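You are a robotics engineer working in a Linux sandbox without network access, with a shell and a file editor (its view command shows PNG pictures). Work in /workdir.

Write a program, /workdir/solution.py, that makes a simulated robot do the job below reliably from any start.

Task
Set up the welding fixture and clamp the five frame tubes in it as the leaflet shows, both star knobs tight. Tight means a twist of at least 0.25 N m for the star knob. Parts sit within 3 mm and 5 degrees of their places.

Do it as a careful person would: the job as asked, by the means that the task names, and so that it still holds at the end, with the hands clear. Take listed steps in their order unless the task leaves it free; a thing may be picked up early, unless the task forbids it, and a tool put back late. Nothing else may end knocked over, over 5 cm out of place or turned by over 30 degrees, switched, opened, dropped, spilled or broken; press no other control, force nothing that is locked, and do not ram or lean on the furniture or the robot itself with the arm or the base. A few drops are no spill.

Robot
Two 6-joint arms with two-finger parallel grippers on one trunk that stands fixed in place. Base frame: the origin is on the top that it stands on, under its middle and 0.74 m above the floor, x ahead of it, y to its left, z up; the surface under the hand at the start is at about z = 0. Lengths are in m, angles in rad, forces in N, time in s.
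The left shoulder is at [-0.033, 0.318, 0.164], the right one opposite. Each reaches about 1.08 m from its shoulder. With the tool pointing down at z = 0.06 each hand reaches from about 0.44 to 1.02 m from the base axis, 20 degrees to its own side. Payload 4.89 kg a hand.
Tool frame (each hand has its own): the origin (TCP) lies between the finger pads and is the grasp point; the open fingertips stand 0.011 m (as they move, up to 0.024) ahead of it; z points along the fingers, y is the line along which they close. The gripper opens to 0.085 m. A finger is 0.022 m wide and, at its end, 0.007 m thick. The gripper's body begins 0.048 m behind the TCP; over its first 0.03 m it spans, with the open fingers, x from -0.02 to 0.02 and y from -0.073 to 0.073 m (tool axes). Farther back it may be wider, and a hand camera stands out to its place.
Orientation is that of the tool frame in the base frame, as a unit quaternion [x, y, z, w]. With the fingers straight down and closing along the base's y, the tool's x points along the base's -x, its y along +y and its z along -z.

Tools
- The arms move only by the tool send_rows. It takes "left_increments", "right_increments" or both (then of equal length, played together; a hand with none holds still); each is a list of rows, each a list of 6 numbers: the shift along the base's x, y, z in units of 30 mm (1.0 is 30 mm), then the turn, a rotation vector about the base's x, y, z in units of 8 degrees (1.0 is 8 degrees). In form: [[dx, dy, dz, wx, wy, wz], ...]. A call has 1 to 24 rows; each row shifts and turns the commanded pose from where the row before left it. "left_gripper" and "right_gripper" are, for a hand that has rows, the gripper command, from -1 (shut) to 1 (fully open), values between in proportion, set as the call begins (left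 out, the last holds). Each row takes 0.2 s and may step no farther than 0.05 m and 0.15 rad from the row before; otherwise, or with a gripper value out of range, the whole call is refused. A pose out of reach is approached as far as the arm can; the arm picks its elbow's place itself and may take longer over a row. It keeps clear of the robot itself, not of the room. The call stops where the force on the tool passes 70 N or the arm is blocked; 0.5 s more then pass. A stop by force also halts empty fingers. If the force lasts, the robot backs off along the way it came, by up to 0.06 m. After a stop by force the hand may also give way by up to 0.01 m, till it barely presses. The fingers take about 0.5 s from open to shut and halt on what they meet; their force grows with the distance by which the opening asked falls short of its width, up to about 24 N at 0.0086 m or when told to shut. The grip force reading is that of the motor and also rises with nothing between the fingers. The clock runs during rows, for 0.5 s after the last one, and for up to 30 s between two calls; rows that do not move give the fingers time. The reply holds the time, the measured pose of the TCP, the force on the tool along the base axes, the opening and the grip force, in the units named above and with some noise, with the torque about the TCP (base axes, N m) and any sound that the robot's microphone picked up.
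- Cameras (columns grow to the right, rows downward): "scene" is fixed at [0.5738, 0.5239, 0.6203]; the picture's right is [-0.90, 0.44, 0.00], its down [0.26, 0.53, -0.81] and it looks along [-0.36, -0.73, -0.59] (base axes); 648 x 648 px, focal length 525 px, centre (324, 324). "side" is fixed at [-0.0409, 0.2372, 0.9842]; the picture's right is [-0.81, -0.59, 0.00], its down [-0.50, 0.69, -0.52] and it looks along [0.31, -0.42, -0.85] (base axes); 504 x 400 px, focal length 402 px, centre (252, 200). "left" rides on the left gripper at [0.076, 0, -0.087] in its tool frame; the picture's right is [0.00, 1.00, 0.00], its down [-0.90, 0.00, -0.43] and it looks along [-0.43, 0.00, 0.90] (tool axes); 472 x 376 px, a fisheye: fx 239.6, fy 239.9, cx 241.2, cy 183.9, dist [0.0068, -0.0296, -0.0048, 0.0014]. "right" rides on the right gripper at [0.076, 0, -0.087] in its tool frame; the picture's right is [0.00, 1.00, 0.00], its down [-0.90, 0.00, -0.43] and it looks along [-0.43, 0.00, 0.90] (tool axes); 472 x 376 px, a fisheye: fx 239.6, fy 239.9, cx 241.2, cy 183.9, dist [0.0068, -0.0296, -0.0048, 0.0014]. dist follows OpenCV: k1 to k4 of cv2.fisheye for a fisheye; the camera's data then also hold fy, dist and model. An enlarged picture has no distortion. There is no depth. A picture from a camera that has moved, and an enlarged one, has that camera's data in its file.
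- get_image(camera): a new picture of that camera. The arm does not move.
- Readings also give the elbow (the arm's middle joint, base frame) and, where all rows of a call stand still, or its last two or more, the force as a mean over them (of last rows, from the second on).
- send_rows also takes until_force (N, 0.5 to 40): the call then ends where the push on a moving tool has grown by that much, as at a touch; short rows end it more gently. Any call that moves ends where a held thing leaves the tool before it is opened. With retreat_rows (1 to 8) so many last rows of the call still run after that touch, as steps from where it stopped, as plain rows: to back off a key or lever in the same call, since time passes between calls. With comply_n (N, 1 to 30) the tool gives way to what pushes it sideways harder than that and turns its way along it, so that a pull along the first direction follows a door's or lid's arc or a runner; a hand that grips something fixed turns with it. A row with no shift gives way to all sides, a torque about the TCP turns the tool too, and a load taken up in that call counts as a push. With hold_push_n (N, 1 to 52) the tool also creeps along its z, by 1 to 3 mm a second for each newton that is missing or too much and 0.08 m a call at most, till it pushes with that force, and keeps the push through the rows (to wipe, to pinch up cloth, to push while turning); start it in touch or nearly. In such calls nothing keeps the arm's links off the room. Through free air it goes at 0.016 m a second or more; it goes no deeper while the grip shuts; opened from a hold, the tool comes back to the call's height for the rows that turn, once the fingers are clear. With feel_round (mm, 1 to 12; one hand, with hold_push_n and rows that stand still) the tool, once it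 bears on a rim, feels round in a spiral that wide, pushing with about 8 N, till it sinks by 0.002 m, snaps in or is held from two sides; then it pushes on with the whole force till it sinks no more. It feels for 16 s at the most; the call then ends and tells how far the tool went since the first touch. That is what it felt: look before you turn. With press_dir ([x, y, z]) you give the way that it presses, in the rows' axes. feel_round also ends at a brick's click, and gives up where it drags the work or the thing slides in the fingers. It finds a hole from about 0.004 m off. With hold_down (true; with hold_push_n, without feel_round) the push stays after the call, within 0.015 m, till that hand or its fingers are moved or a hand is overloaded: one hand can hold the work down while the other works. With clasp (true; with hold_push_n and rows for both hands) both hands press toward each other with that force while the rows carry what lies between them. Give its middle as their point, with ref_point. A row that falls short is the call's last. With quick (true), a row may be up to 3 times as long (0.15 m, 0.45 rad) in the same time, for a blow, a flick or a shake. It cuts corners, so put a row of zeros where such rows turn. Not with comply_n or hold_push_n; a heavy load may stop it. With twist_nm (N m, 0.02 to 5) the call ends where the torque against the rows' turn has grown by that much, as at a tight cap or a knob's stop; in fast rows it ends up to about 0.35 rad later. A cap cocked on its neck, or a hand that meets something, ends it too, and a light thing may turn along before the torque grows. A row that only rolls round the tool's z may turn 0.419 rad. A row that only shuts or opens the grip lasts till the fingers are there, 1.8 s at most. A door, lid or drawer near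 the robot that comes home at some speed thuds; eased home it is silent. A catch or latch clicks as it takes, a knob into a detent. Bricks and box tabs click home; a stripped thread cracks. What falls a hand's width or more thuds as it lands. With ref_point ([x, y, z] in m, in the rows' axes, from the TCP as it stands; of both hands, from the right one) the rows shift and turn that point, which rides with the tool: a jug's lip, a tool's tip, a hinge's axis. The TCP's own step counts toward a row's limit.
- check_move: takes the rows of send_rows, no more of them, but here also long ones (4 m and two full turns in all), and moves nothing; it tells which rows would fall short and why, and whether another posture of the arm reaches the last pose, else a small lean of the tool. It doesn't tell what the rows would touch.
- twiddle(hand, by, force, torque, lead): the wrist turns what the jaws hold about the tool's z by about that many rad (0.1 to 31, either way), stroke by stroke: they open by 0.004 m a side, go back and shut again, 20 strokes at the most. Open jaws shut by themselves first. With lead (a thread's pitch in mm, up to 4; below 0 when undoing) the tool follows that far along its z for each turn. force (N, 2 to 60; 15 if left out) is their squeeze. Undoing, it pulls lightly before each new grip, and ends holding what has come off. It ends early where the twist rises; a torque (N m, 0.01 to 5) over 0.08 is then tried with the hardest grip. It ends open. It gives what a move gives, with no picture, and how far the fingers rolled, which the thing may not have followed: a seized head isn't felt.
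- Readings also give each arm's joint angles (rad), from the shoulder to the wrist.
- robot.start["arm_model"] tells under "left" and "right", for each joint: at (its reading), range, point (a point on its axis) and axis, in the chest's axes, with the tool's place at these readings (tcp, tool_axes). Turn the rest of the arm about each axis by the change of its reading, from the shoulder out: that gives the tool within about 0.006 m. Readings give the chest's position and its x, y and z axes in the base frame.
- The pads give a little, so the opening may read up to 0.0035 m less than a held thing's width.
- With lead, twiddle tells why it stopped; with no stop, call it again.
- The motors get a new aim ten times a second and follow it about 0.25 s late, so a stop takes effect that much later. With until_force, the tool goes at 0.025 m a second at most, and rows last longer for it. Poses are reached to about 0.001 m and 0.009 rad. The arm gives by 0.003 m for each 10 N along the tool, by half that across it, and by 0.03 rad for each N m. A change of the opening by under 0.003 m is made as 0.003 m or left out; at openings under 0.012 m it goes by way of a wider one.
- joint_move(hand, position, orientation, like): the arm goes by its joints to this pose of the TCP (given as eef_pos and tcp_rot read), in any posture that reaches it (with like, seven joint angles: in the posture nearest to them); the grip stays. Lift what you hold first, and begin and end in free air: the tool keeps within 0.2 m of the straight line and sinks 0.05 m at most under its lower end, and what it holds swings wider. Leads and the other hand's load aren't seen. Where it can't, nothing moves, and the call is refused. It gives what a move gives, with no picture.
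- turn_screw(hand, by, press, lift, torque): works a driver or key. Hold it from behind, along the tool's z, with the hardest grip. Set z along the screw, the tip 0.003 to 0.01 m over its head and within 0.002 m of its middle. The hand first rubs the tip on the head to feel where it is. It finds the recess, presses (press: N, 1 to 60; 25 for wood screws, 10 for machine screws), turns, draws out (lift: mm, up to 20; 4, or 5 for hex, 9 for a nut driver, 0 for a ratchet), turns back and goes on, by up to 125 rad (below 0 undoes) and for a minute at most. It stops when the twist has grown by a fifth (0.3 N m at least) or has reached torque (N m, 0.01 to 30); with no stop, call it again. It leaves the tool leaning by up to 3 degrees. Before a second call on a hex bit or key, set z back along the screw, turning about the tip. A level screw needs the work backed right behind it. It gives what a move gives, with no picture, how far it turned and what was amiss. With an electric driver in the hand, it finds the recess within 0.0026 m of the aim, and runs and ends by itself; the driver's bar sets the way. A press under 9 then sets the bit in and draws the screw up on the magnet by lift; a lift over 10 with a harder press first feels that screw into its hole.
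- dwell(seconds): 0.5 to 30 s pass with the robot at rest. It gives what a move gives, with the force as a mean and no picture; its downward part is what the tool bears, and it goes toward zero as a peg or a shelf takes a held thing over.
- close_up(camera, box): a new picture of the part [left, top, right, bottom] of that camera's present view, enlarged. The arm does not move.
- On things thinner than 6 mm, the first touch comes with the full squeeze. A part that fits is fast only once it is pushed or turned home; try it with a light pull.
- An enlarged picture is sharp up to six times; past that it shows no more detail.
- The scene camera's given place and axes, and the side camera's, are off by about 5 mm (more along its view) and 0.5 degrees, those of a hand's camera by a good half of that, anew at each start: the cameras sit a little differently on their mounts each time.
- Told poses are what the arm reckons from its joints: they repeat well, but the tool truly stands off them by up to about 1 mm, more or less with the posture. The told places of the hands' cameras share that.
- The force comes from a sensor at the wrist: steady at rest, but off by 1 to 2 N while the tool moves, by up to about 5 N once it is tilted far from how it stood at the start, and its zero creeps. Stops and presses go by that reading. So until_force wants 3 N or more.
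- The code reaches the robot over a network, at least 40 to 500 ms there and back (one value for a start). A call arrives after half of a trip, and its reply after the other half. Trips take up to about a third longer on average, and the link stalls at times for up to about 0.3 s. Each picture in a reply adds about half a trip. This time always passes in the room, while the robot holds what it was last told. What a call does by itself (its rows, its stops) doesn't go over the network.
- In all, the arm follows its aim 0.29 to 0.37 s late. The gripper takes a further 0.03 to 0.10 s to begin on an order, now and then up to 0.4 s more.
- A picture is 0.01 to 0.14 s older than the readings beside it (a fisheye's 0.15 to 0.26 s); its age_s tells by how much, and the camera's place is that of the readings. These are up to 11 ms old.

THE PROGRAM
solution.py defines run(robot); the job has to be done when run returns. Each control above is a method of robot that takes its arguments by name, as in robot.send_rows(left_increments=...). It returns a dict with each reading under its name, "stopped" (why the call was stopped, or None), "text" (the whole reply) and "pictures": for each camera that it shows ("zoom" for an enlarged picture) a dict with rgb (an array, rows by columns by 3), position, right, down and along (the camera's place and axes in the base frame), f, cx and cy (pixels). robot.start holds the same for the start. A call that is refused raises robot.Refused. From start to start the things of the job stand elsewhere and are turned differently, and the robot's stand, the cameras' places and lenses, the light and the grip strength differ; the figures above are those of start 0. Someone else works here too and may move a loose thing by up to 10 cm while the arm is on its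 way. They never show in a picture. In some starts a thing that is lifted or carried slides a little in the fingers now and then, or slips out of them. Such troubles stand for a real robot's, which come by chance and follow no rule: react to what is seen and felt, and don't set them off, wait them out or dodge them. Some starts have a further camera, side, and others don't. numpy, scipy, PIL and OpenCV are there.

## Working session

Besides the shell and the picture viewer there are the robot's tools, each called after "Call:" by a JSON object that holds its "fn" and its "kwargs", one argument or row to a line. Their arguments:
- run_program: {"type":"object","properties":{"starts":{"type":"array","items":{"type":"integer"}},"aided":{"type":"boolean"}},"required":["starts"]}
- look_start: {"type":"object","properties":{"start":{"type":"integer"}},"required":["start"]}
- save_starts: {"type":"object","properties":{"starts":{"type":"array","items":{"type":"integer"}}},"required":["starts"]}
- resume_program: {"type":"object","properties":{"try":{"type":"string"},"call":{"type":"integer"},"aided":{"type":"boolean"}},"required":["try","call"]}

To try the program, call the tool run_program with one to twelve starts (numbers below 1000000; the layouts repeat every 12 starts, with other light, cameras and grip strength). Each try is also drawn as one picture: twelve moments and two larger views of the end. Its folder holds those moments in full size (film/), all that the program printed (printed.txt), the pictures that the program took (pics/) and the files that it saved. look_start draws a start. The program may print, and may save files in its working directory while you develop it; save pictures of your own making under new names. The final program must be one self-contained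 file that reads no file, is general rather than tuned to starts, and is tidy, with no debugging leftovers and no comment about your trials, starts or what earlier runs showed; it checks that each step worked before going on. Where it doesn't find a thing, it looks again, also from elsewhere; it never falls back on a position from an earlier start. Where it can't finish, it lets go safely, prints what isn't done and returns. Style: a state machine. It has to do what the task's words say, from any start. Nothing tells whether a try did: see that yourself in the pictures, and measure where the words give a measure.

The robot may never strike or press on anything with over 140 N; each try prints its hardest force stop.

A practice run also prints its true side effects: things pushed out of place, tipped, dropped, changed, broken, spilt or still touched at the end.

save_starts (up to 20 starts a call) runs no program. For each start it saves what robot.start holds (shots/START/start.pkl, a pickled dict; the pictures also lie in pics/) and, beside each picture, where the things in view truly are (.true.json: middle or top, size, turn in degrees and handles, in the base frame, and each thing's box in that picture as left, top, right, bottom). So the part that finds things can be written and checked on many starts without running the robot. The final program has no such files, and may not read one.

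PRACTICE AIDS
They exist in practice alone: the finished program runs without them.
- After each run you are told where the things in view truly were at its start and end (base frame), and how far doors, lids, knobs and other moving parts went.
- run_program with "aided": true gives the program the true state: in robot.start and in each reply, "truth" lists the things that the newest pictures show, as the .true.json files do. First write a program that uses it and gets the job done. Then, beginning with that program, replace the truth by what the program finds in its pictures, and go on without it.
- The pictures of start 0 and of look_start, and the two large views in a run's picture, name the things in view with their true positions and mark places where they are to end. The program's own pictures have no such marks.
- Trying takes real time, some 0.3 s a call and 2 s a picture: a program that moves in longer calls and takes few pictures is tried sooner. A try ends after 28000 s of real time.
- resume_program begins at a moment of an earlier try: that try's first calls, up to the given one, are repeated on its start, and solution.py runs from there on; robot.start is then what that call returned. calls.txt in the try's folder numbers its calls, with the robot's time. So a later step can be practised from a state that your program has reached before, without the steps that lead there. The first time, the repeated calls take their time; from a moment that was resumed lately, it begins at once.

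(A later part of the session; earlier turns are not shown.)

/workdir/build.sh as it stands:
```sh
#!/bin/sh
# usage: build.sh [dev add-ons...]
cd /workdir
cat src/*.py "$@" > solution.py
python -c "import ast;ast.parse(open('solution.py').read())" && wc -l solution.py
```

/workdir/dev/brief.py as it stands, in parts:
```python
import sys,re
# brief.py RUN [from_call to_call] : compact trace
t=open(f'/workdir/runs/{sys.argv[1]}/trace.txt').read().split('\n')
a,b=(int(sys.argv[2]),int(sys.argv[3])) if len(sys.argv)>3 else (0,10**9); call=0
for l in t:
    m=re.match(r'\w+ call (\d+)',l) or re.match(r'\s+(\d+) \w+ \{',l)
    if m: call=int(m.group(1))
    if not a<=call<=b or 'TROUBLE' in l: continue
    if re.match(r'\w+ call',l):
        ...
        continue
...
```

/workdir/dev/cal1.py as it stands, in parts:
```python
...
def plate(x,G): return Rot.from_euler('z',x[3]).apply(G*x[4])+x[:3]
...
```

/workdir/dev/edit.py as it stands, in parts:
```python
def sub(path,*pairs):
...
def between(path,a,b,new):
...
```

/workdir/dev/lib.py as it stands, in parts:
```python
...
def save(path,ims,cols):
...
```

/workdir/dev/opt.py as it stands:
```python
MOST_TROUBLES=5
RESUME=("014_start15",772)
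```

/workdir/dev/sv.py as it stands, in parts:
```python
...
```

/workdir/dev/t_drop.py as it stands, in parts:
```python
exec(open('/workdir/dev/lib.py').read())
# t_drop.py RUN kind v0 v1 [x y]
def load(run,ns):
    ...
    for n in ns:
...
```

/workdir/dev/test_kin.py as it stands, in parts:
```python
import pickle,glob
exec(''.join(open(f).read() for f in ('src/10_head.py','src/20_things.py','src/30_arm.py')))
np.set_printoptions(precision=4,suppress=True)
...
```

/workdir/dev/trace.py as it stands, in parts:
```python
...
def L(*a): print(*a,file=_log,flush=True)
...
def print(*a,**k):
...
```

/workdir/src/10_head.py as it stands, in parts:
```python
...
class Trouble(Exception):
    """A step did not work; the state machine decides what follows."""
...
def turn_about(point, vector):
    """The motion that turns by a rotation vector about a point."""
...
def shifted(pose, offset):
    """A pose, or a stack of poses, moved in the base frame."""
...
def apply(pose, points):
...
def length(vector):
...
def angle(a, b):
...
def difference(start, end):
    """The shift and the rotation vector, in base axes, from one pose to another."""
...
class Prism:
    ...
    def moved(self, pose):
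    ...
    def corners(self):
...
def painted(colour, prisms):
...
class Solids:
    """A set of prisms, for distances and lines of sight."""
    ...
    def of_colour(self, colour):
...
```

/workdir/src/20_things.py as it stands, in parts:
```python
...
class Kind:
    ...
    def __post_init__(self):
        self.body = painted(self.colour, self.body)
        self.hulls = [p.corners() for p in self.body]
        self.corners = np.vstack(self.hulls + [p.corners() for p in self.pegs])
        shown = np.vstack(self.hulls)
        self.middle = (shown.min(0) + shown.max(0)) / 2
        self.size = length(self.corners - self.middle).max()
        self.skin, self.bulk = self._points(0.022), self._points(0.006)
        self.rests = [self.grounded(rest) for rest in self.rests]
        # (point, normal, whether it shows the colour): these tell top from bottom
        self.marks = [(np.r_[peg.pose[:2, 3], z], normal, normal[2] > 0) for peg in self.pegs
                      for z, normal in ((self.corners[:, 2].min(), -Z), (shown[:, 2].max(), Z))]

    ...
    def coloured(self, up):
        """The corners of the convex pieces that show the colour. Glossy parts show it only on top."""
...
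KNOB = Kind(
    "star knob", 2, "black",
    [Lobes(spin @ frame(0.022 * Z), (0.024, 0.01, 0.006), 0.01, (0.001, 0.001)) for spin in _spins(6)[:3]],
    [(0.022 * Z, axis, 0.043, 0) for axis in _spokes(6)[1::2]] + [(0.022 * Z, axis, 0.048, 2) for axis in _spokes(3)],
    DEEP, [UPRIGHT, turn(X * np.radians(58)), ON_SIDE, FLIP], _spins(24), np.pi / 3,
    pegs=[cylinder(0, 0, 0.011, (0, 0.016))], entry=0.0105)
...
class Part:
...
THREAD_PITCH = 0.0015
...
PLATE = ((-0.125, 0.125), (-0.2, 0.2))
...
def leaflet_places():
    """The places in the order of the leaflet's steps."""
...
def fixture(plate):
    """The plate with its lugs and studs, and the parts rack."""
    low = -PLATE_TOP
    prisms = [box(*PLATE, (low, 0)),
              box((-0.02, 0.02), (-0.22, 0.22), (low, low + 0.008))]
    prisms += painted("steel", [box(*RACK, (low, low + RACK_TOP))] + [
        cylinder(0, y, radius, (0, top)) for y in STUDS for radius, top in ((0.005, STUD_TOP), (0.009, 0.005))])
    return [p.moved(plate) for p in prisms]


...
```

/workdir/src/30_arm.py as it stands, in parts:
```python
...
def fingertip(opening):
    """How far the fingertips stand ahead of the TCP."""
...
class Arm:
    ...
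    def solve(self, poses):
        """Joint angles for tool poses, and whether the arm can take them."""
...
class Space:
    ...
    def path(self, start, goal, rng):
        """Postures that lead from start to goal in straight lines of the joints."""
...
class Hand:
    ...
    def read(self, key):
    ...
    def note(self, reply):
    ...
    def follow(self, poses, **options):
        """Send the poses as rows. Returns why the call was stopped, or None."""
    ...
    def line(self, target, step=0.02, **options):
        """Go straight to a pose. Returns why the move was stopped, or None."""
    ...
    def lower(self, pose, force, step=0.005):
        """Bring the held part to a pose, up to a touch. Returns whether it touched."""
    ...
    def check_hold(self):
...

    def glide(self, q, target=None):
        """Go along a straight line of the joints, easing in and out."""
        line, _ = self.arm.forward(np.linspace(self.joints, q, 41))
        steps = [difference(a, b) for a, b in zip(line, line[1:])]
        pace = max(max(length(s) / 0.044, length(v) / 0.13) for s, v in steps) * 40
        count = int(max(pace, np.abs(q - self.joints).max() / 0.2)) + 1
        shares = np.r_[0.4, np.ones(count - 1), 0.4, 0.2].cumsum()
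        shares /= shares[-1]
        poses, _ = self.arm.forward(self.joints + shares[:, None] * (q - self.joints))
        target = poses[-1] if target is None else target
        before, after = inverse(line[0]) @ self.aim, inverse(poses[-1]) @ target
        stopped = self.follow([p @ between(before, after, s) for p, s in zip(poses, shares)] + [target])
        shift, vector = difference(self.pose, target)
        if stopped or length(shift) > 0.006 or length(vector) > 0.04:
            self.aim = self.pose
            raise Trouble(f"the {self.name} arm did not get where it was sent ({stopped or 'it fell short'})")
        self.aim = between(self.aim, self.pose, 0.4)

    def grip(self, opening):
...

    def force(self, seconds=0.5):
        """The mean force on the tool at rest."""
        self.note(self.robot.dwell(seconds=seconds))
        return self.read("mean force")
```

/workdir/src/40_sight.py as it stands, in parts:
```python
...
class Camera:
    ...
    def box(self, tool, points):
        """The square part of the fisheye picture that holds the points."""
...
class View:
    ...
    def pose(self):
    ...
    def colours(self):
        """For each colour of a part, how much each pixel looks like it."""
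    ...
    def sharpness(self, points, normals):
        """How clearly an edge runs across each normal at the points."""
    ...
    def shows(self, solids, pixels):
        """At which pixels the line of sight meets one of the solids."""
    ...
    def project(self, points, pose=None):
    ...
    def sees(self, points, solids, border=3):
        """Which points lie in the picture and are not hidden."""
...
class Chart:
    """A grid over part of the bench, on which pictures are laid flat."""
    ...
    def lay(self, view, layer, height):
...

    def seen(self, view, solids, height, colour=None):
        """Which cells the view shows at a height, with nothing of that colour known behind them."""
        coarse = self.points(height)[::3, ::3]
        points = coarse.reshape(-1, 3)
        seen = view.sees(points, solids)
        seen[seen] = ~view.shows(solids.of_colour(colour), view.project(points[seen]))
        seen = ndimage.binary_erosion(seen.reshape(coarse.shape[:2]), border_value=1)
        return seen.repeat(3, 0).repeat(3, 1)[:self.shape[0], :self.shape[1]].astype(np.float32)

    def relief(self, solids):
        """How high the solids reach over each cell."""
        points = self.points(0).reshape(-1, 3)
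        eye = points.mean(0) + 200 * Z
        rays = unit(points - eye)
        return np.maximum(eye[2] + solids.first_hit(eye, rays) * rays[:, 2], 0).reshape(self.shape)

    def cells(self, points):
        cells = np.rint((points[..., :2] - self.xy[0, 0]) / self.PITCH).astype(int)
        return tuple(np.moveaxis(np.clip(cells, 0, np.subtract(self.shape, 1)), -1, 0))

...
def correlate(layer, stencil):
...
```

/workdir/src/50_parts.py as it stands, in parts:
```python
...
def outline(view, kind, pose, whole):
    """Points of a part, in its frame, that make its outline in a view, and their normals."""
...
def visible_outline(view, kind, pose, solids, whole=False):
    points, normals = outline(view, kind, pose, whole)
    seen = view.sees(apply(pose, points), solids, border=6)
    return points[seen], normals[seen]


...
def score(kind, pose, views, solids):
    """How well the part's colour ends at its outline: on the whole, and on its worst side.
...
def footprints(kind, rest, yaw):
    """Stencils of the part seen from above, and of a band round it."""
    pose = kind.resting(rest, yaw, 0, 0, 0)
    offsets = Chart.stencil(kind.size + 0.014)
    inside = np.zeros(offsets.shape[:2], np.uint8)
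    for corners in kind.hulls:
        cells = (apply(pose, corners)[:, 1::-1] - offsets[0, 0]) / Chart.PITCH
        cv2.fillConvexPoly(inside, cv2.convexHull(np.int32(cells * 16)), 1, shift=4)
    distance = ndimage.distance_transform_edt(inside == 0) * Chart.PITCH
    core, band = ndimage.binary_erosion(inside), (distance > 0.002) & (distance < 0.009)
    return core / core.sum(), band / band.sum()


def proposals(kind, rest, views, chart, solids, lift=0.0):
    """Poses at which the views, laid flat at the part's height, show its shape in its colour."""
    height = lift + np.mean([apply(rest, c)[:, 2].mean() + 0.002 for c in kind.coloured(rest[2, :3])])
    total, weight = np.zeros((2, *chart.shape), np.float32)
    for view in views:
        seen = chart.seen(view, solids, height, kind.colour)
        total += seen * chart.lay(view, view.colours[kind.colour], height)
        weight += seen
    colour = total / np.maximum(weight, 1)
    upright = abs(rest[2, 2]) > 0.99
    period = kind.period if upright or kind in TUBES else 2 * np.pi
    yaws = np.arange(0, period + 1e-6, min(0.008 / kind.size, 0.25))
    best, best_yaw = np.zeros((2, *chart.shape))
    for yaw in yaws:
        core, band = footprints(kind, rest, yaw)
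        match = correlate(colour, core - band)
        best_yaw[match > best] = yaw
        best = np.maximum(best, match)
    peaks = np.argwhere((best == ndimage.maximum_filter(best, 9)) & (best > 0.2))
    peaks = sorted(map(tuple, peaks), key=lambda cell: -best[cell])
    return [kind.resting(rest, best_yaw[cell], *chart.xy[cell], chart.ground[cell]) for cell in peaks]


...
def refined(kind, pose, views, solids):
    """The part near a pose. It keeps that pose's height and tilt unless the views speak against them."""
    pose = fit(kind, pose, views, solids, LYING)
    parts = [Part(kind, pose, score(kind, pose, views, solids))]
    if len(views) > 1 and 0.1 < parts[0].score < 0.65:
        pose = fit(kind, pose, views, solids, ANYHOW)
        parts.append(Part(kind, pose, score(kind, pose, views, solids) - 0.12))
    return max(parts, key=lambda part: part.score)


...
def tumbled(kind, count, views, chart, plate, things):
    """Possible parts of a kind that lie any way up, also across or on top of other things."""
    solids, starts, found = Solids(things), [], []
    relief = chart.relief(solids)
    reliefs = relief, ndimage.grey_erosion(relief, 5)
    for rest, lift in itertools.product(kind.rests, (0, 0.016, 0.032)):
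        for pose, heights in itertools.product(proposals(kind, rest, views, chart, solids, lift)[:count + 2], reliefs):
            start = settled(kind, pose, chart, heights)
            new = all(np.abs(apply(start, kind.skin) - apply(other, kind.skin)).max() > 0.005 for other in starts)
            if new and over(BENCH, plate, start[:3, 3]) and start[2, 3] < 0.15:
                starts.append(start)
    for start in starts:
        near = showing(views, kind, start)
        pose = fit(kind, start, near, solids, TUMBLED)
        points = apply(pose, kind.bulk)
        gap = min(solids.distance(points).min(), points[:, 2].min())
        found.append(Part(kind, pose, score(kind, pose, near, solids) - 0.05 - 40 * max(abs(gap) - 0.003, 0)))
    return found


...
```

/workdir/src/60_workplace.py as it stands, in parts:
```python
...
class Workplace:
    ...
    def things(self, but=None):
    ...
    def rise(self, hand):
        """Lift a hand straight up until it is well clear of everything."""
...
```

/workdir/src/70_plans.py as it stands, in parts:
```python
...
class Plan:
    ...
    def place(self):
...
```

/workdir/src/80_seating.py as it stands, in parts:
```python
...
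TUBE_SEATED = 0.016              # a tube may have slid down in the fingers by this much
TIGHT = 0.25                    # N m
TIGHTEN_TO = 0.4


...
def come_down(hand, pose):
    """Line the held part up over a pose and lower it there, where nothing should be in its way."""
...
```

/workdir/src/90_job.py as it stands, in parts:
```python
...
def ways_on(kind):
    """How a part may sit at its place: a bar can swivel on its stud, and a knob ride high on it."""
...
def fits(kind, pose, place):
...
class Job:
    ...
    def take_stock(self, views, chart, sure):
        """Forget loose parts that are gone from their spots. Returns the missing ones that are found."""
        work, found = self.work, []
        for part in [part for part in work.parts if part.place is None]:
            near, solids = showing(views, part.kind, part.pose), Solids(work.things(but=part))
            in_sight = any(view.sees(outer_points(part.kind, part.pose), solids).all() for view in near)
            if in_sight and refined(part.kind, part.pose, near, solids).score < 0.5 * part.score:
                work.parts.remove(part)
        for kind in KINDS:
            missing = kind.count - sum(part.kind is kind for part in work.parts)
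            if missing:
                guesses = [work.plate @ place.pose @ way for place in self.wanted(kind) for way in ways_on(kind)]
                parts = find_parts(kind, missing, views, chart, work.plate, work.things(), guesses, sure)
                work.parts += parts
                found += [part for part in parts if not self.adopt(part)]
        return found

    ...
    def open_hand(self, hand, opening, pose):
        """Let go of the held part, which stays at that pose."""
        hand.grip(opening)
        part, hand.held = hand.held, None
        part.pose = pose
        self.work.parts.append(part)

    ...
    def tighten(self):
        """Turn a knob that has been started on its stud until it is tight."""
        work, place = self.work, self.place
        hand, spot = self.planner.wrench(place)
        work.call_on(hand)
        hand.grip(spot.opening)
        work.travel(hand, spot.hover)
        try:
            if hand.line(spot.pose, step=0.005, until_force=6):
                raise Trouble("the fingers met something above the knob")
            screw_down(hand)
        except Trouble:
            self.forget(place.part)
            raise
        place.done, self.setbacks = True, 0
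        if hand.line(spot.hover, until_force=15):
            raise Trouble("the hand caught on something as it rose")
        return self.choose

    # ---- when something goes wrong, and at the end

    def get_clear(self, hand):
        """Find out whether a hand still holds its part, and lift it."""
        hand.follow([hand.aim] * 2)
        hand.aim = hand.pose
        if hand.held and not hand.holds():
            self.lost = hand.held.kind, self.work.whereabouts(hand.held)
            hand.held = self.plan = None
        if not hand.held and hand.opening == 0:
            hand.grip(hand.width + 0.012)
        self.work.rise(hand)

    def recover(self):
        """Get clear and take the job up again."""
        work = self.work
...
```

View /workdir/v/fits.png

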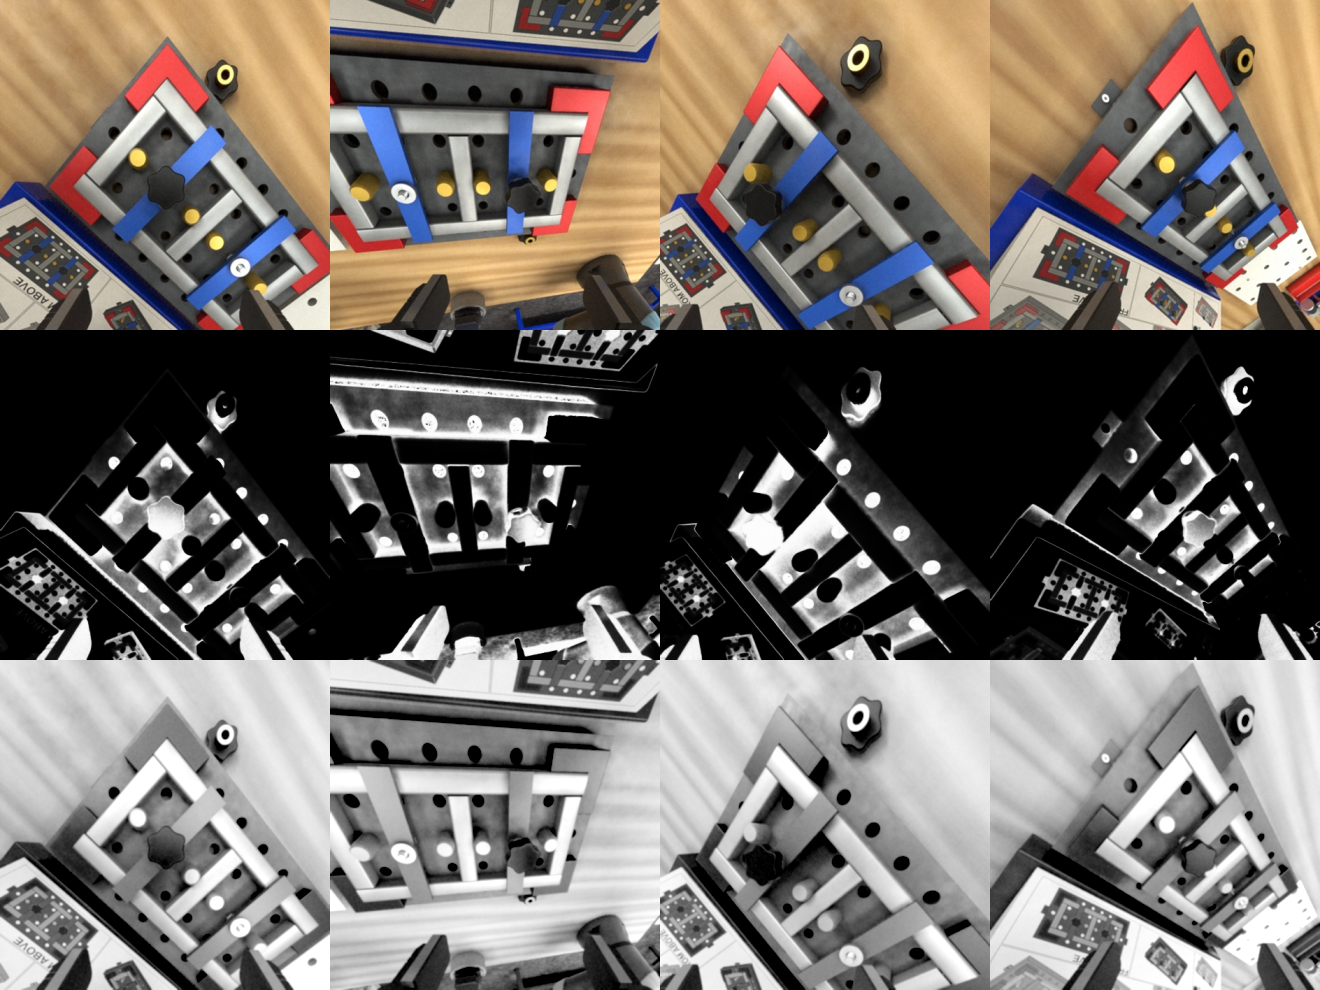

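```bash
cd /workdir
cat > dev/exp1.py <<'EOF'
def slide(*a): return None
def start_thread(hand, target):
    on_top = shifted(target, Z * KNOB.entry); ax=hand.aim[:3,0]; ay=hand.aim[:3,1]
    def touch(off):
        p=shifted(on_top,off)
        come_down(hand, shifted(p, Z * 0.005)); hand.lower(shifted(p, -Z * 0.006), 4, step=0.001)
        L('   EXP off',off*1000,'touch',(hand.load[:3,3]-on_top[:3,3])*1000)
    def up(): hand.line(shifted(hand.aim,Z*0.007),until_force=8)
    for off in (0*ax,0.001*ax,-0.001*ax,0.002*ax,-0.002*ax,0.0035*ax,-0.0035*ax,0.002*ay):
        touch(off)
        hand.follow([hand.aim] * 4, hold_push_n=6, feel_round=4, press_dir=[0, 0, -1])
        L('   EXP felt',(hand.load[:3,3]-on_top[:3,3])*1000, hand.readings['clock']); up()
    touch(0.0025*ax)
    hand.follow([hand.aim] * 4, hold_push_n=6, feel_round=4, press_dir=[0, 0, -1])
    poses = np.array([turn_about(target[:3, 3], -Z * 0.14 * k) @ hand.aim for k in range(1, 41)])
    q, allowed = hand.arm.solve(poses)
    allowed &= np.r_[True, np.abs(np.diff(q[:, 5])) < 1]
    poses = poses[:np.argmin(np.r_[allowed, False])]
    for part in (poses[:10], poses[10:20],poses[20:30],poses[30:]):
        if len(part):
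            hand.follow(shifted(part, Z * (hand.aim[2, 3] - part[0, 2, 3])), hold_push_n=5, press_dir=[0, 0, -1])
            L('   EXP turned',len(part),(hand.load[:3,3]-on_top[:3,3])*1000)
    hand.check_hold()
    if not hand.lower(shifted(hand.load, Z * 0.004), 4, step=0.001):
        raise Trouble("the knob's thread did not catch")
def screw_down(hand):
    working=hand.aim
    for _ in range(5):
        r=hand.note(hand.robot.twiddle(hand=hand.name, by=31, force=20, torque=0.45, lead=1.5)); L('   EXP',{k:v for k,v in r.items() if not k.startswith(('left','right','chest','text','truth'))})
        hand.aim=hand.pose
        if r['stopped']: break
    hand.line(shifted(hand.aim,Z*0.04)); hand.grip(0.012)
    hand.line(shifted(hand.aim,-Z*0.04),step=0.002,until_force=4); L('   EXP top',hand.pose[2,3]-fingertip(hand.width),hand.width)
    hand.line(shifted(hand.aim,Z*0.01)); _J.steps=10000
EOF
./build.sh dev/trace.py dev/opt.py dev/exp1.py
```

```text
2369 solution.py
```

Call:
{"fn": "resume_program", "kwargs": {
  "try": "014_start15",
  "call": 772,
  "aided": true
}}

```text
start 15: the program ran to its end; ended at 2015 s after 214 calls; force stops 0; side effects: none; picture: runs/016_start15/film.png
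truly, at the start (base frame, m): corner block middle [0.377, 0.345, 0.022], turned -90.0 degrees; corner block middle [0.377, 0.24, 0.022], turned -90.0 degrees; corner block middle [0.558, 0.35, 0.02], turned 103.0 degrees; corner block middle [0.482, 0.24, 0.022], turned -90.0 degrees; stop pin middle [0.159, 0.115, 0.026], turned -102.0 degrees; stop pin middle [0.101, 0.195, 0.026], turned -49.0 degrees; stop pin middle [0.14, 0.252, 0.026], turned 74.0 degrees; stop pin middle [0.371, 0.421, 0.026], turned -128.0 degrees; long tube middle [0.226, 0.13, 0.013], turned -93.0 degrees; long tube middle [0.231, -0.214, 0.013], turned -96.0 degrees; short tube middle [0.211, -0.46, 0.013], turned -116.0 degrees; short tube middle [0.404, -0.349, 0.013], turned -98.0 degrees; short tube middle [0.406, -0.551, 0.013], turned 8.0 degrees; clamp bar middle [0.466, -0.398, 0.005], turned -90.0 degrees; thick washer middle [0.106, -0.148, 0.004], turned -152.0 degrees; clamp bar middle [0.583, -0.398, 0.005], turned -74.0 degrees
truly, at the end (base frame, m): corner block middle [0.48, -0.19, 0.044], turned -90.0 degrees; corner block middle [0.48, 0.11, 0.044], turned 0.0 degrees; corner block middle [0.33, -0.19, 0.044], turned -180.0 degrees; corner block middle [0.33, 0.11, 0.044], turned 90.0 degrees; stop pin middle [0.405, -0.015, 0.052], turned -123.0 degrees; stop pin middle [0.405, -0.065, 0.052], turned -94.0 degrees; stop pin middle [0.405, -0.165, 0.052], turned -10.0 degrees; long tube middle [0.329, -0.04, 0.053], turned 90.0 degrees; long tube middle [0.481, -0.041, 0.053], turned -90.0 degrees; short tube middle [0.404, -0.041, 0.053], turned 0.0 degrees; short tube middle [0.406, 0.111, 0.053], turned 0.0 degrees; short tube middle [0.404, -0.191, 0.053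], turned 0.0 degrees; clamp bar middle [0.405, -0.115, 0.07], turned -180.0 degrees; thick washer middle [0.406, -0.115, 0.079], turned -110.0 degrees; clamp bar middle [0.405, 0.035, 0.07], turned 0.0 degrees; thick washer middle [0.405, 0.035, 0.079], turned -122.0 degrees
seat: the star knob met something -9 mm too early
seat: the star knob met something -8 mm too early
seat: the star knob met something -5 mm too early
seat: the star knob met something -4 mm too early
seat: the star knob met something -5 mm too early
carry: the left arm did not get where it was sent (stopped in row 4 (left hand): the held thing left the tool; the commanded pose is now the measured one)
Not done: step 9, star knob 1 of 2; step 9, star knob 2 of 2
real 659s cpu 4s troubles 6 mem 127
```

```bash
cd /workdir; python dev/brief.py 016_start15 772 1000 400 | grep -v "uf15\|uf25\|uf10\|uf8" | sed 's/hold_push_n: 6, feel_round: 4, press_dir: \[0, 0, -1\]/feel/' | cut -c1-300 | head -90
```

```text
choose 772
 plan left star knob [0.142 -0.278 .018] -> step 9, star knob 1 of 2 cost 1.0 tilt 3/0
 776 {left1.0} [-0.2179 0.7939 0.3919] F [-0.4 0.1 0.3] w .0852 
 inspect v0 star knob score 0.94/0.60 at [0.144 -0.279 .018] 
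 plan left star knob [0.144 -0.279 .018] -> step 9, star knob 1 of 2 cost 0.6 tilt 3/0
 783 {left0.53} [.0621 -0.2855 0.2218] F [-0.4 0.2 0.6] w .0653 
 approach v1 star knob score 0.70/0.60 at [0.142 -0.279 .018] 
 789 {uf6} [0.1442 -0.2801 .0615] F [-0.4 -0.3 0.3] w .0653 
 790 {uf5} [0.143 -0.2795 .0332] F [-0.3 0.1 0.5] w .0653 
 791 {left-1.0} [0.143 -0.2796 .0336] F [-0.6 -0.1 0.6] w .042 
seat 796
 799 {uf4} [0.4051 -0.1145 0.1256] F [-0.6 0.2 0.6] w .0415 row12: TOUCH
 EXP off [0. -0. 0.] touch [-0.363 0.2935 -4.3196]
 800 {feel} [0.405 -0.1144 0.1256] F [-0.6 -0.2 0.6] w .0415 the left tool went since the first touch: [-.0001, .0001, .0] row4: it sank and bears again, or is held from two sides; the commanded pose is now the measured one
 EXP felt [-0.3902 0.2437 -4.3201] 1540.3
 804 {uf4} [0.4055 -0.1154 0.1266] F [-1.1 -0.1 0.5] w .0415 row12: TOUCH
 EXP off [0.2587 -0.9659 0.] touch [-.0083 -0.6656 -3.3199]
 805 {feel} [0.405 -0.1152 0.1258] F [-1.2 0.2 0.6] w .0415 the left tool went since the first touch: [.0, .0, .0] row4: it sank and bears again, or is held from two sides; the commanded pose is now the measured one
 EXP felt [-0.5068 -0.4652 -4.1199] 1551.7
 >> seat: the star knob met something -9 mm too early
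recover 807
seat 813
 816 {uf4} [0.4052 -0.1151 0.1262] F [-1.3 -0.2 0.6] w .0415 row12: TOUCH
 EXP off [0. -0. -0.] touch [-0.4128 -0.3793 -3.7196]
 817 {feel} [0.4052 -0.1151 0.1262] F [-0.2 -0.5 0.8] w .0415 the left tool went since the first touch: [.0, .0, .0] row4: it sank and bears again, or is held from two sides; the commanded pose is now the measured one
 EXP felt [-0.4128 -0.3793 -3.7196] 1571.3
 821 {uf4} [0.4052 -0.1151 0.1262] F [-0.9 0.5 0.9] w .0415 row11: TOUCH
 EXP off [0.2587 -0.9659 -.0001] touch [-0.4128 -0.3793 -3.7196]
 822 {feel} [0.4051 -0.115 0.1262] F [-0.3 -0.5 0.7] w .0415 the left tool went since the first touch: [.0, .0001, .0] row4: it sank and bears again, or is held from two sides; the commanded pose is now the measured one
 EXP felt [-0.3946 -0.3701 -3.7202] 1581.8
 826 {uf4} [0.405 -0.1145 0.1267] F [-0.8 -0.7 0.5] w .0415 row11: TOUCH
 EXP off [-0.2587 0.9659 .0001] touch [-0.5537 0.1753 -3.22]
 827 {feel} [0.405 -0.1145 0.1266] F [-1.4 0.2 0.7] w .0415 the left tool went since the first touch: [.0, .0, .0] row4: it sank and bears again, or is held from two sides; the commanded pose is now the measured one
 EXP felt [-0.6128 0.2207 -3.3196] 1592.8
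 831 {uf4} [0.4061 -0.1168 0.1274] F [-0.7 0. 0.8] w .0415 row12: TOUCH
 EXP off [0.5175 -1.9319 -.0003] touch [0.4872 -2.0793 -2.5196]
 832 {feel} [0.4054 -0.1154 0.1264] F [-1.4 0.7 7.] w .0415 the left tool went since the first touch: [-.001, .0015, -.0011]
 EXP felt [-0.2901 -0.9026 -3.5194] 1616.3
 836 {uf4} [0.4045 -0.1125 0.1273] F [-0.9 -0.3 0.6] w .0415 row8: TOUCH
 EXP off [-0.5175 1.9319 .0003] touch [-0.8314 2.0984 -2.6199]
 837 {feel} [0.4041 -0.1139 0.1268] F [3.3 -8.6 3.9] w .0415 the left tool went since the first touch: [-.0004, -.0015, -.0006]
 EXP felt [-0.6333 0.9914 -3.1117] 1638.8
 841 {uf4} [0.405 -0.1146 0.1266] F [-0.8 -0.4 0.7] w .0415 row10: TOUCH
 EXP off [0.9056 -3.3808 -.0005] touch [-0.8192 0.4645 -3.3154]
 842 {feel} [0.405 -0.1146 0.1266] F [-0.1 -0.4 0.9] w .0415 the left tool went since the first touch: [.0, .0, .0] row4: it sank and bears again, or is held from two sides; the commanded pose is now the measured one
 EXP felt [-0.7008 0.3742 -3.3174] 1648.1
 >> seat: the star knob met something -8 mm too early
recover 844
put_aside 847
 plan left star knob [-0. -0. .015] -> [-0.23 -.04 -.04] cost 0.5 tilt 1/0
seat 850
 853 {uf3.5} [0.1755 -.08 .0346] F [-0.7 0.3 0.8] w .0415 row17: TOUCH
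 854 {left0.49} [0.1754 -.08 .0345] F [-0.6 0.5 0.5] w .0636 
choose 855
 plan left star knob [0.175 -.08 .022] -> step 9, star knob 2 of 2 cost 0.3 tilt 0/0
 856 {left1.0} [0.1752 -.0795 0.1] F [-0.9 -0.3 0.1] w .0852 
 inspect v5 star knob score 0.66/0.60 at [0.175 -.08 .022] 
 plan left star knob [0.175 -.08 .022] -> step 9, star knob 2 of 2 cost 0.4 tilt 0/0
 860 {left0.53} [0.2406 -.0447 0.1441] F [-0.9 -1. 0.2] w .0653 
 approach v6 star knob score 0.92/0.60 at [0.176 -.08 .022] 
 865 {uf6} [0.1756 -.0796 .0646] F [-0.7 -0.6 1.] w .0653 
 866 {uf5} [0.1756 -.0793 .0372] F [-0.6 -0.2 1.] w .0653 
 867 {left-1.0} [0.1756 -.0793 .0374] F [-1. -0.2 0.7] w .0415 
seat 871
 874 {uf4} [0.4046 .0358 0.1293] F [-1.3 -0.1 0.4] w .0415 row8: TOUCH
 EXP off [0. -0. 0.] touch [-0.7466 .0169 -0.5642]
 875 {feel} [0.4045 .0358 0.1293] F [0. -0.3 0.6] w .0415 the left tool went since the first touch: [-.0001, .0, .0] row4: it sank and bears again, or is held from two sides; the commanded pose is now the measured one
 EXP felt [-0.7818 -.0204 -0.5637] 1705.7
 879 {uf4} [0.4049 .0356 0.1298] F [-1. 0. 0.7] w .0415 row8: TOUCH
 EXP off [0.4987 -0.8668 .0015] touch [-0.4466 -0.1831 -.0642]
 880 {feel} [0.4049 .0356 0.1297] F [-1.6 0. 0.8] w .0415 the left tool went since the first touch: [-.0001, .0001, .0] row4: it sank and bears again, or is held from two sides; the commanded pose is now the measured one
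 EXP felt [-0.4211 -0.286 -0.163] 1716.2
 >> seat: the star knob met something -5 mm too early
recover 882
seat 888
 891 {uf4} [0.4047 .0356 0.1299] F [-1.2 0.2 0.8] w .0415 row7: TOUCH
 EXP off [0. -0. 0.] touch [-0.5164 -0.2575 .037]
 892 {feel} [0.4047 .0357 0.1299] F [-0.3 0. 0.6] w .0415 the left tool went since the first touch: [-.0001, .0, .0] row4: it sank and bears again, or is held from two sides; the commanded pose is now the measured one
 EXP felt [-0.4895 -0.2598 .0385] 1735.0
 896 {uf4} [0.4052 .035 0.1302] F [-1.1 0.2 0.7] w .0415 row8: TOUCH
 EXP off [0.5011 -0.8654 .0025] touch [0.123 -0.765 0.337]
 897 {feel} [0.4054 .0373 0.1303] F [-10.5 -11.5 6.5] w .0415 the left tool went since the first touch: [.0, .0021, .0]
 EXP felt [.0462 -.0217 0.4824] 1757.7
 901 {uf4} [0.4074 .0388 0.1314] F [-0.6 0.1 1.2] w .0415 row5: TOUCH
 EXP off [-0.5011 0.8654 -.0025] touch [2.4538 3.5608 1.5373]
 902 {feel} [0.4056 .0361 0.1308] F [-12.4 -10.8 7.1] w .0415 the left tool went since the first touch: [-.0019, -.0024, -.0005]
 EXP felt [0.1554 0.29 0.936] 178.0
 906 {uf4} [0.41 .0381 0.1313] F [-0.6 -0.1 1.] w .0415 row5: TOUCH
 EXP off [1.0023 -1.7307 .005] touch [5.1838 2.7899 1.4388]
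 907 {feel} [0.4044 .0356 0.1302] F [-0.5 0.3 0.5] w .0415 the left tool went since the first touch: [-.0053, -.0026, -.0012] row4: it sank and bears again, or is held from two sides; the commanded pose is now the measured one
```

```bash
cd /workdir && python dev/brief.py 014_start17 118 135 200 | tail -12; cat > /tmp/e2.py <<'EOF'
import sys; sys.path.insert(0,'/workdir/dev')
from edit import *
sub('20_things.py',
"""        self.marks = [(np.r_[peg.pose[:2, 3], z], normal, normal[2] > 0) for peg in self.pegs
""","""        self.marks = [(np.r_[apply(peg.pose, X * (peg.radius - 0.003))[:2], z], normal, normal[2] > 0)
                      for peg in self.pegs
""",
"""    prisms = [box(*PLATE, (low, 0)),
              box((-0.02, 0.02), (-0.22, 0.22), (low, low + 0.008))]
""","""    prisms = painted("black", [box(*PLATE, (low, 0)), box((-0.02, 0.02), (-0.22, 0.22), (low, low + 0.008))])
""")
sub('30_arm.py',
'''    def glide(self, q, target=None):
        """Go along a straight line of the joints, easing in and out."""
''','''    def take_bearings(self):
        """Free of load, the hand stands where it was commanded to, also after the robot has felt its way."""
        shift, vector = difference(self.aim, self.pose)
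        if length(shift) > 0.0015 or length(vector) > 0.015:
            self.aim = self.pose

    def glide(self, q, target=None):
        """Go along a straight line of the joints, easing in and out."""
        self.take_bearings()
''')
between('30_arm.py','\n    def force(self, seconds','','\n\n')
between('40_sight.py','    def seen(self, view, solids, height','    def relief(','''    def _where(self, test, height):
        """The cells whose points pass a test, worked out on a coarser grid."""
        coarse = self.points(height)[::3, ::3]
        passed = ndimage.binary_erosion(test(coarse.reshape(-1, 3)).reshape(coarse.shape[:2]), border_value=1)
        return passed.repeat(3, 0).repeat(3, 1)[:self.shape[0], :self.shape[1]]

    def seen(self, view, solids, height):
        return self._where(lambda points: view.sees(points, solids), height)

    def clear_of(self, view, solids, height):
        """The cells that have none of the solids behind them."""
        return self._where(lambda points: ~view.shows(solids, view.project(points)), height)

    def grain(self, view, cells, height):
        """How clearly edges run through the cells, by the cosine and sine of twice their normal's angle."""
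        points, grain = self.points(height)[cells], np.zeros((2, *self.shape), np.float32)
        tangents = [view.project(points + 0.001 * way) - view.project(points) for way in (Y, Y - X, X, X + Y)]
        a, b, c, d = (view.sharpness(points, tangent[:, ::-1] * (-1, 1)) for tangent in tangents)
        grain[:, cells] = a - c, b - d
        return grain

''')
sub('40_sight.py','''    def cells(self, points):''','''    def covers(self, point):
        return np.all((point[:2] > self.xy[0, 0] + 0.04) & (point[:2] < self.xy[-1, -1] - 0.04))

    def cells(self, points):''')
sub('50_parts.py',
"""    seen = view.sees(apply(pose, points), solids, border=6)
""","""    pegs = [peg.moved(pose) for peg in kind.pegs]
    seen = view.sees(apply(pose, points), Solids(solids.prisms + pegs) if pegs else solids, border=6)
""",
'''    """Stencils of the part seen from above, and of a band round it."""''','''    """Stencils of the part seen from above, of a band round it, and of the grain of its outline."""''',
"""    return core / core.sum(), band / band.sum()
""","""    a, b = np.gradient(ndimage.gaussian_filter(inside.astype(float), 0.6))
    return core / core.sum(), band / band.sum(), np.array([a * a - b * b, 2 * a * b]) / np.sum(a * a + b * b)
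""",
"""        parts.append(Part(kind, pose, score(kind, pose, views, solids) - 0.12))
""","""        if apply(pose, kind.corners)[:, 2].min() > -0.0025:
            parts.append(Part(kind, pose, score(kind, pose, views, solids) - 0.12))
""",
"proposals(kind, rest, views, chart, solids, lift)[:count + 2]","proposals(kind, rest, views, chart, solids, lift, True)[:count + 2]")
between('50_parts.py','def proposals(','    upright = abs','''def proposals(kind, rest, views, chart, solids, lift=0.0, by_edges=False):
    """Poses at which the views, laid flat at the part's height, show its shape in its colour.

    Before things of the same colour only its edges can give it away.
    """
    height = lift + np.mean([apply(rest, c)[:, 2].mean() + 0.002 for c in kind.coloured(rest[2, :3])])
    sums, weights = np.zeros((4, *chart.shape), np.float32), np.zeros((2, *chart.shape), np.float32)
    for view in views:
        seen = chart.seen(view, solids, height)
        masks = np.array([seen & chart.clear_of(view, solids.of_colour(kind.colour), height), seen])
        sums[:2] += masks * chart.lay(view, view.colours[kind.colour], height)
        weights += masks
        if by_edges and seen.any():
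            sums[2:] += chart.grain(view, seen, height)
    telling, colour, *grain = sums / np.maximum(weights, 1)[[0, 1, 1, 1]]
''')
sub('50_parts.py',"""        core, band = footprints(kind, rest, yaw)
        match = correlate(colour, core - band)
""","""        core, band, rim = footprints(kind, rest, yaw)
        match = correlate(telling, core - band)
        if by_edges:
            match += 1.5 * correlate(colour, core) * sum(map(correlate, grain, rim))
""")
between('80_seating.py','def start_thread(','','''def start_thread(hand, target, feel):
    """Set a knob on its stud and turn it on until a light pull shows that it has caught."""
    on_top = shifted(target, Z * KNOB.entry)
    come_down(hand, shifted(on_top, Z * 0.008))
    if not hand.lower(shifted(on_top, -Z * 0.006), 4, step=0.001):
        raise Trouble("the knob did not find its stud")
    if feel:
        hand.follow([hand.aim] * 4, hold_push_n=6, feel_round=4, press_dir=[0, 0, -1])
        found = hand.load
        hand.line(shifted(hand.aim, Z * 0.008))
        hand.take_bearings()
        hand.lower(shifted(found, Z * 0.006), 8)
        hand.lower(shifted(found, -Z * 0.004), 4, step=0.001)
    poses = np.array([turn_about(target[:3, 3], -Z * 0.14 * k) @ hand.aim for k in range(1, 41)])
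    q, allowed = hand.arm.solve(poses)
    allowed &= np.r_[True, np.abs(np.diff(q[:, 5])) < 1]
    poses = poses[:np.argmin(np.r_[allowed, False])]
    for half in (poses[:20], poses[20:]):
        if len(half):
            hand.follow(shifted(half, Z * (hand.aim[2, 3] - half[0, 2, 3])), hold_push_n=7, press_dir=[0, 0, -1])
    hand.check_hold()
    hand.line(shifted(hand.aim, Z * 0.0015))
    if not hand.lower(shifted(hand.aim @ hand.held.pose, Z * 0.005), 5, step=0.001):
        raise Trouble("the knob's thread did not catch")


def screw_down(hand):
    """Twiddle the knob between the open fingers down its stud, until a fresh grip cannot turn it on."""
    working = hand.aim
    for _ in range(6):
        reply = hand.note(hand.robot.twiddle(hand=hand.name, by=20, force=20, torque=TIGHTEN_TO,
                                             lead=1000 * THREAD_PITCH))
        hand.aim = hand.pose
        if "torque" in str(reply["stopped"]) and abs(reply["fingers rolled"]) < 0.5:
            return
        hand.grip(0.07)
        hand.line(working)
    raise Trouble("the knob does not get tight")


def check_knob(hand, target):
    """Feel, from the fingers' place round a knob, that it has gone all the way down."""
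    top = target[2, 3] + KNOB.corners[:, 2].max()
    hand.line(shifted(hand.aim, Z * 0.04), until_force=15)
    hand.grip(0.02)
    reach = fingertip(hand.width)
    touched = hand.line(shifted(hand.aim, Z * (top - 0.006 + reach - hand.aim[2, 3])), step=0.002, until_force=4)
    if not touched or hand.pose[2, 3] - reach > top + 0.003:
        raise Trouble("the knob does not sit on its washer")
''')
sub('80_seating.py',"""TIGHT = 0.25                    # N m
TIGHTEN_TO = 0.4
""","""TIGHTEN_TO = 0.45               # N m, safely over the 0.25 that counts as tight
""")
sub('90_job.py',"start_thread(hand, target)","start_thread(hand, target, feel=self.attempts > 0)",
"""            screw_down(hand)
""","""            screw_down(hand)
            check_knob(hand, hand.plate @ place.pose)
""",
"""        if hand.line(spot.hover, until_force=15):
            raise Trouble("the hand caught on something as it rose")
        return self.choose

    # ---- when""","""        work.rise(hand)
        return self.choose

    # ---- when""",
"for part in [part for part in work.parts if part.place is None]:\n            near,","for part in [part for part in work.parts if part.place is None and chart.covers(part.middle)]:\n            near,",
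"""        hand.grip(opening)
        part, hand.held = hand.held, None
""","""        hand.grip(opening)
        hand.take_bearings()
        part, hand.held = hand.held, None
""")
EOF
python /tmp/e2.py; python dev/t_drop.py 015_start15 knob 4 7 0.18 -0.08; python dev/t_drop.py 015_start15 knob 29 32 0.405 -0.115; python dev/t_drop.py 014_start13 bar 94 96 0.474 -0.533
```

```text
 125 {hold_push_n: 14, feel_round: 4, press_dir: [0, 0, -1]} [0.334 .0351 .0643] F [-10.2 10.9 3.6] w .0241 the right tool went since the first touch: [-.0004, .0, -.0013]
 126 {right.08} [0.3339 .0352 .0645] F [0.1 0.5 -0.2] w .0462 
 127 {uf15} [0.3365 .0314 .0969] F [0. -0.2 -0.5] w .0462 
choose 127
 >> verify: the right arm did not get where it was sent (it fell short)
recover 128
choose 130
 verify v33 corner block score 0.95 at [0.3313 .0102 .0507] te [1.3 0.2 -0.3] tilt 0
choose 133
 plan right corner block [0.481 0.245 .029] -> step 2, corner block 2 of 4 cost 0.4 tilt 0/0
 inspect v34 corner block score 0.72 at [0.482 0.2465 .029] te [-0. 1.5 0.] tilt 0
 plan right corner block [0.482 0.246 .029] -> step 2, corner block 2 of 4 cost 0.4 tilt 0/0
lying 3 0.8s
   0.19 [-0.0366  0.1256  0.022 ] [0. 0. 1.] overlap False
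   0.12 [ 0.2496 -0.1573  0.022 ] [0. 0. 1.] overlap False
   0.02 [-0.0371 -0.0638  0.022 ] [0. 0. 1.] overlap False
tumbled 46 10.3s
   0.65 [ 0.2502 -0.1619  0.0077] [ 0.    0.01 -1.  ] overlap False
   0.65 [ 0.2502 -0.1619  0.0077] [-0.    0.01 -1.  ] overlap False
   0.22 [ 0.2626 -0.1586  0.0508] [0.1 0.8 0.6] overlap False
[]
lying 1 0.7s
   0.15 [ 0.255  -0.1608  0.022 ] [0. 0. 1.] overlap False
tumbled 28 9.4s
   0.37 [ 0.2488 -0.1626  0.0086] [-0.01 -0.02 -1.  ] overlap False
   0.27 [0.5266 0.089  0.0547] [-0.23  0.87 -0.44] overlap False
   0.19 [ 0.2554 -0.1617  0.0192] [ 0.34  0.58 -0.74] overlap False
[]
lying 1 0.8s
   -0.11 [ 0.4051 -0.4852  0.045 ] [0. 0. 1.] overlap False
tumbled 46 16.6s
   0.73 [ 0.4744 -0.5322  0.0799] [ 0.14 -0.19  0.97] overlap False
   0.68 [ 0.4743 -0.5321  0.0798] [-0.14  0.18  0.97] overlap False
   0.68 [ 0.4743 -0.5322  0.0799] [ 0.14 -0.18  0.97] overlap False
[]
```

```bash
cd /workdir && cat > /tmp/k5.py <<'EOF'
exec(open('/workdir/dev/t_drop.py').read().split("if __name__")[0])
w,V,d=load('015_start15',[29,30,31,32]); S=Solids(w.things()); P=leaflet_places()[-2]
for way in ways_on(KNOB):
    p=refined(KNOB,w.plate@P.pose@way,V,S); print(round(p.score,2),np.round(p.middle,4),np.round(p.pose[2,:3],2),end=' | ')
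print()
chart=Chart(np.array([.405,-.115])-.22,np.array([.405,-.115])+.22,w.plate)
for lift in (0.032,0.043):
    print([np.round(p[:2,3],3) for p in proposals(KNOB,KNOB.rests[0],V,chart,S,lift,True)[:5]])
for run,n in (('015_start15',2),('015_start15',3),('015_start15',28),('014_start15',141),('014_start15',145),('014_start15',163)):
    w,(v,),d=load(run,[n]); pose=v.tool@d['held'][1]; p=slide(KNOB,pose,v,(d.get('down',-v.tool[2,:3]),-v.tool[2,:3])); A=v.tool[:3,:3]
    print(run,n,None if p is None else (np.round((apply(p,KNOB.middle)-apply(pose,KNOB.middle))@A*1000,1),np.degrees(difference(pose,p)[1]@A)[1].round()))
EOF
python /tmp/k5.py; python dev/t_held.py 014_start13 014_start15 014_start17 | cut -c1-120; python dev/t_find.py runs/011_start2 | grep -i "knob\|start"
```

```text
0.75 [ 0.4039 -0.1151  0.105 ] [0. 0. 1.] | 0.64 [ 0.4035 -0.1153  0.1102] [0. 0. 1.] | 0.62 [ 0.4039 -0.1151  0.1057] [-0.02  0.03  1.  ] | 0.57 [ 0.4017 -0.1173  0.105 ] [0. 0. 1.] | 0.62 [ 0.4039 -0.1151  0.1057] [0.02 0.02 1.  ] | 0.61 [ 0.4039 -0.1151  0.1061] [ 0.02 -0.01  1.  ] | 0.75 [ 0.4039 -0.1152  0.105 ] [0. 0. 1.] | 0.64 [ 0.4034 -0.1153  0.1102] [0. 0. 1.] | 0.62 [ 0.4039 -0.1151  0.1056] [0.01 0.03 1.  ] | 
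[]
[array([ 0.199, -0.315])]
015_start15 2 None
015_start15 3 None
015_start15 28 (array([-1.4, -0. , -0. ]), np.float64(-4.0))
014_start15 141 (array([-2.6,  0. , -0.1]), np.float64(-10.0))
014_start15 145 None
014_start15 163 None
15:36 ner block m 1.00 x -1.6 z -0.2 p -2 | [ 0.3 -0.3 -1. ] t1 0.2s
15:141 star knob m 1.00 x -2.6 z -0.1 p -10 |  t 0.2s
17:103 stop pin m 1.00 x -0.7 z 6.0 p 0 | [ 0. -0. 4.6] t0 0.2s
17:116 hort tube m 1.00 x -18.3 z 19.7 p -28 | [ 4.7 0.3 20.7] t33 0.2s
runs/011_start2 19 t 25.9
   star knob 0.64 [ 0.535 -0.352  0.022] | 0.61 [ 0.326 -0.531  0.022]
```

```bash
cd /workdir && cat > /tmp/k6.py <<'EOF'
exec(open('/workdir/dev/t_drop.py').read().split("if __name__")[0])
w,V,d=load('015_start15',[29,30,31,32]); solids=Solids(w.things()); kind=KNOB; height=0.071
chart=Chart(np.array([.405,-.115])-.16,np.array([.405,-.115])+.16,w.plate)
sums, weights = np.zeros((4, *chart.shape), np.float32), np.zeros((2, *chart.shape), np.float32)
for view in V:
    seen = chart.seen(view, solids, height)
    masks = np.array([seen & chart.clear_of(view, solids.of_colour(kind.colour), height), seen])
    sums[:2] += masks * chart.lay(view, view.colours[kind.colour], height); weights += masks
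    sums[2:] += chart.grain(view, seen, height)
telling, colour, *grain = sums / np.maximum(weights, 1)[[0, 1, 1, 1]]
core,band,rim=footprints(kind,kind.rests[0],0)
A=correlate(telling,core-band); B=correlate(colour,core); C=sum(map(correlate,grain,rim)); print(A[80,80],B[80,80],C[80,80],C.max())
ims=[cv2.resize(np.float32(i),(320,320),interpolation=cv2.INTER_NEAREST) for i in (telling*255,colour*255,grain[0]*255+128,grain[1]*255+128,A*255+128,C*500+128)]
for run,n in (('015_start15',28),('014_start15',141)):
    w,(v,),d=load(run,[n]); pose=v.tool@d['held'][1]; p=slide(KNOB,pose,v,(-v.tool[2,:3],-v.tool[2,:3])); im=np.uint8(255*(v.rgb/255)**0.6)
    for q,c in((pose,(255,0,0)),(p,(0,255,0))):
        for u in v.project(apply(q,visible_outline(v,kind,q,Solids([]),True)[0])): cv2.circle(im,(int(u[0]),int(u[1])),1,c,-1)
    ims.append(im[100:420,80:400])
save('/workdir/v/fits.png',ims,4)
EOF
python /tmp/k6.py
```

```text
8.906749e-18 0.8157443 0.08811663 0.095390916
```

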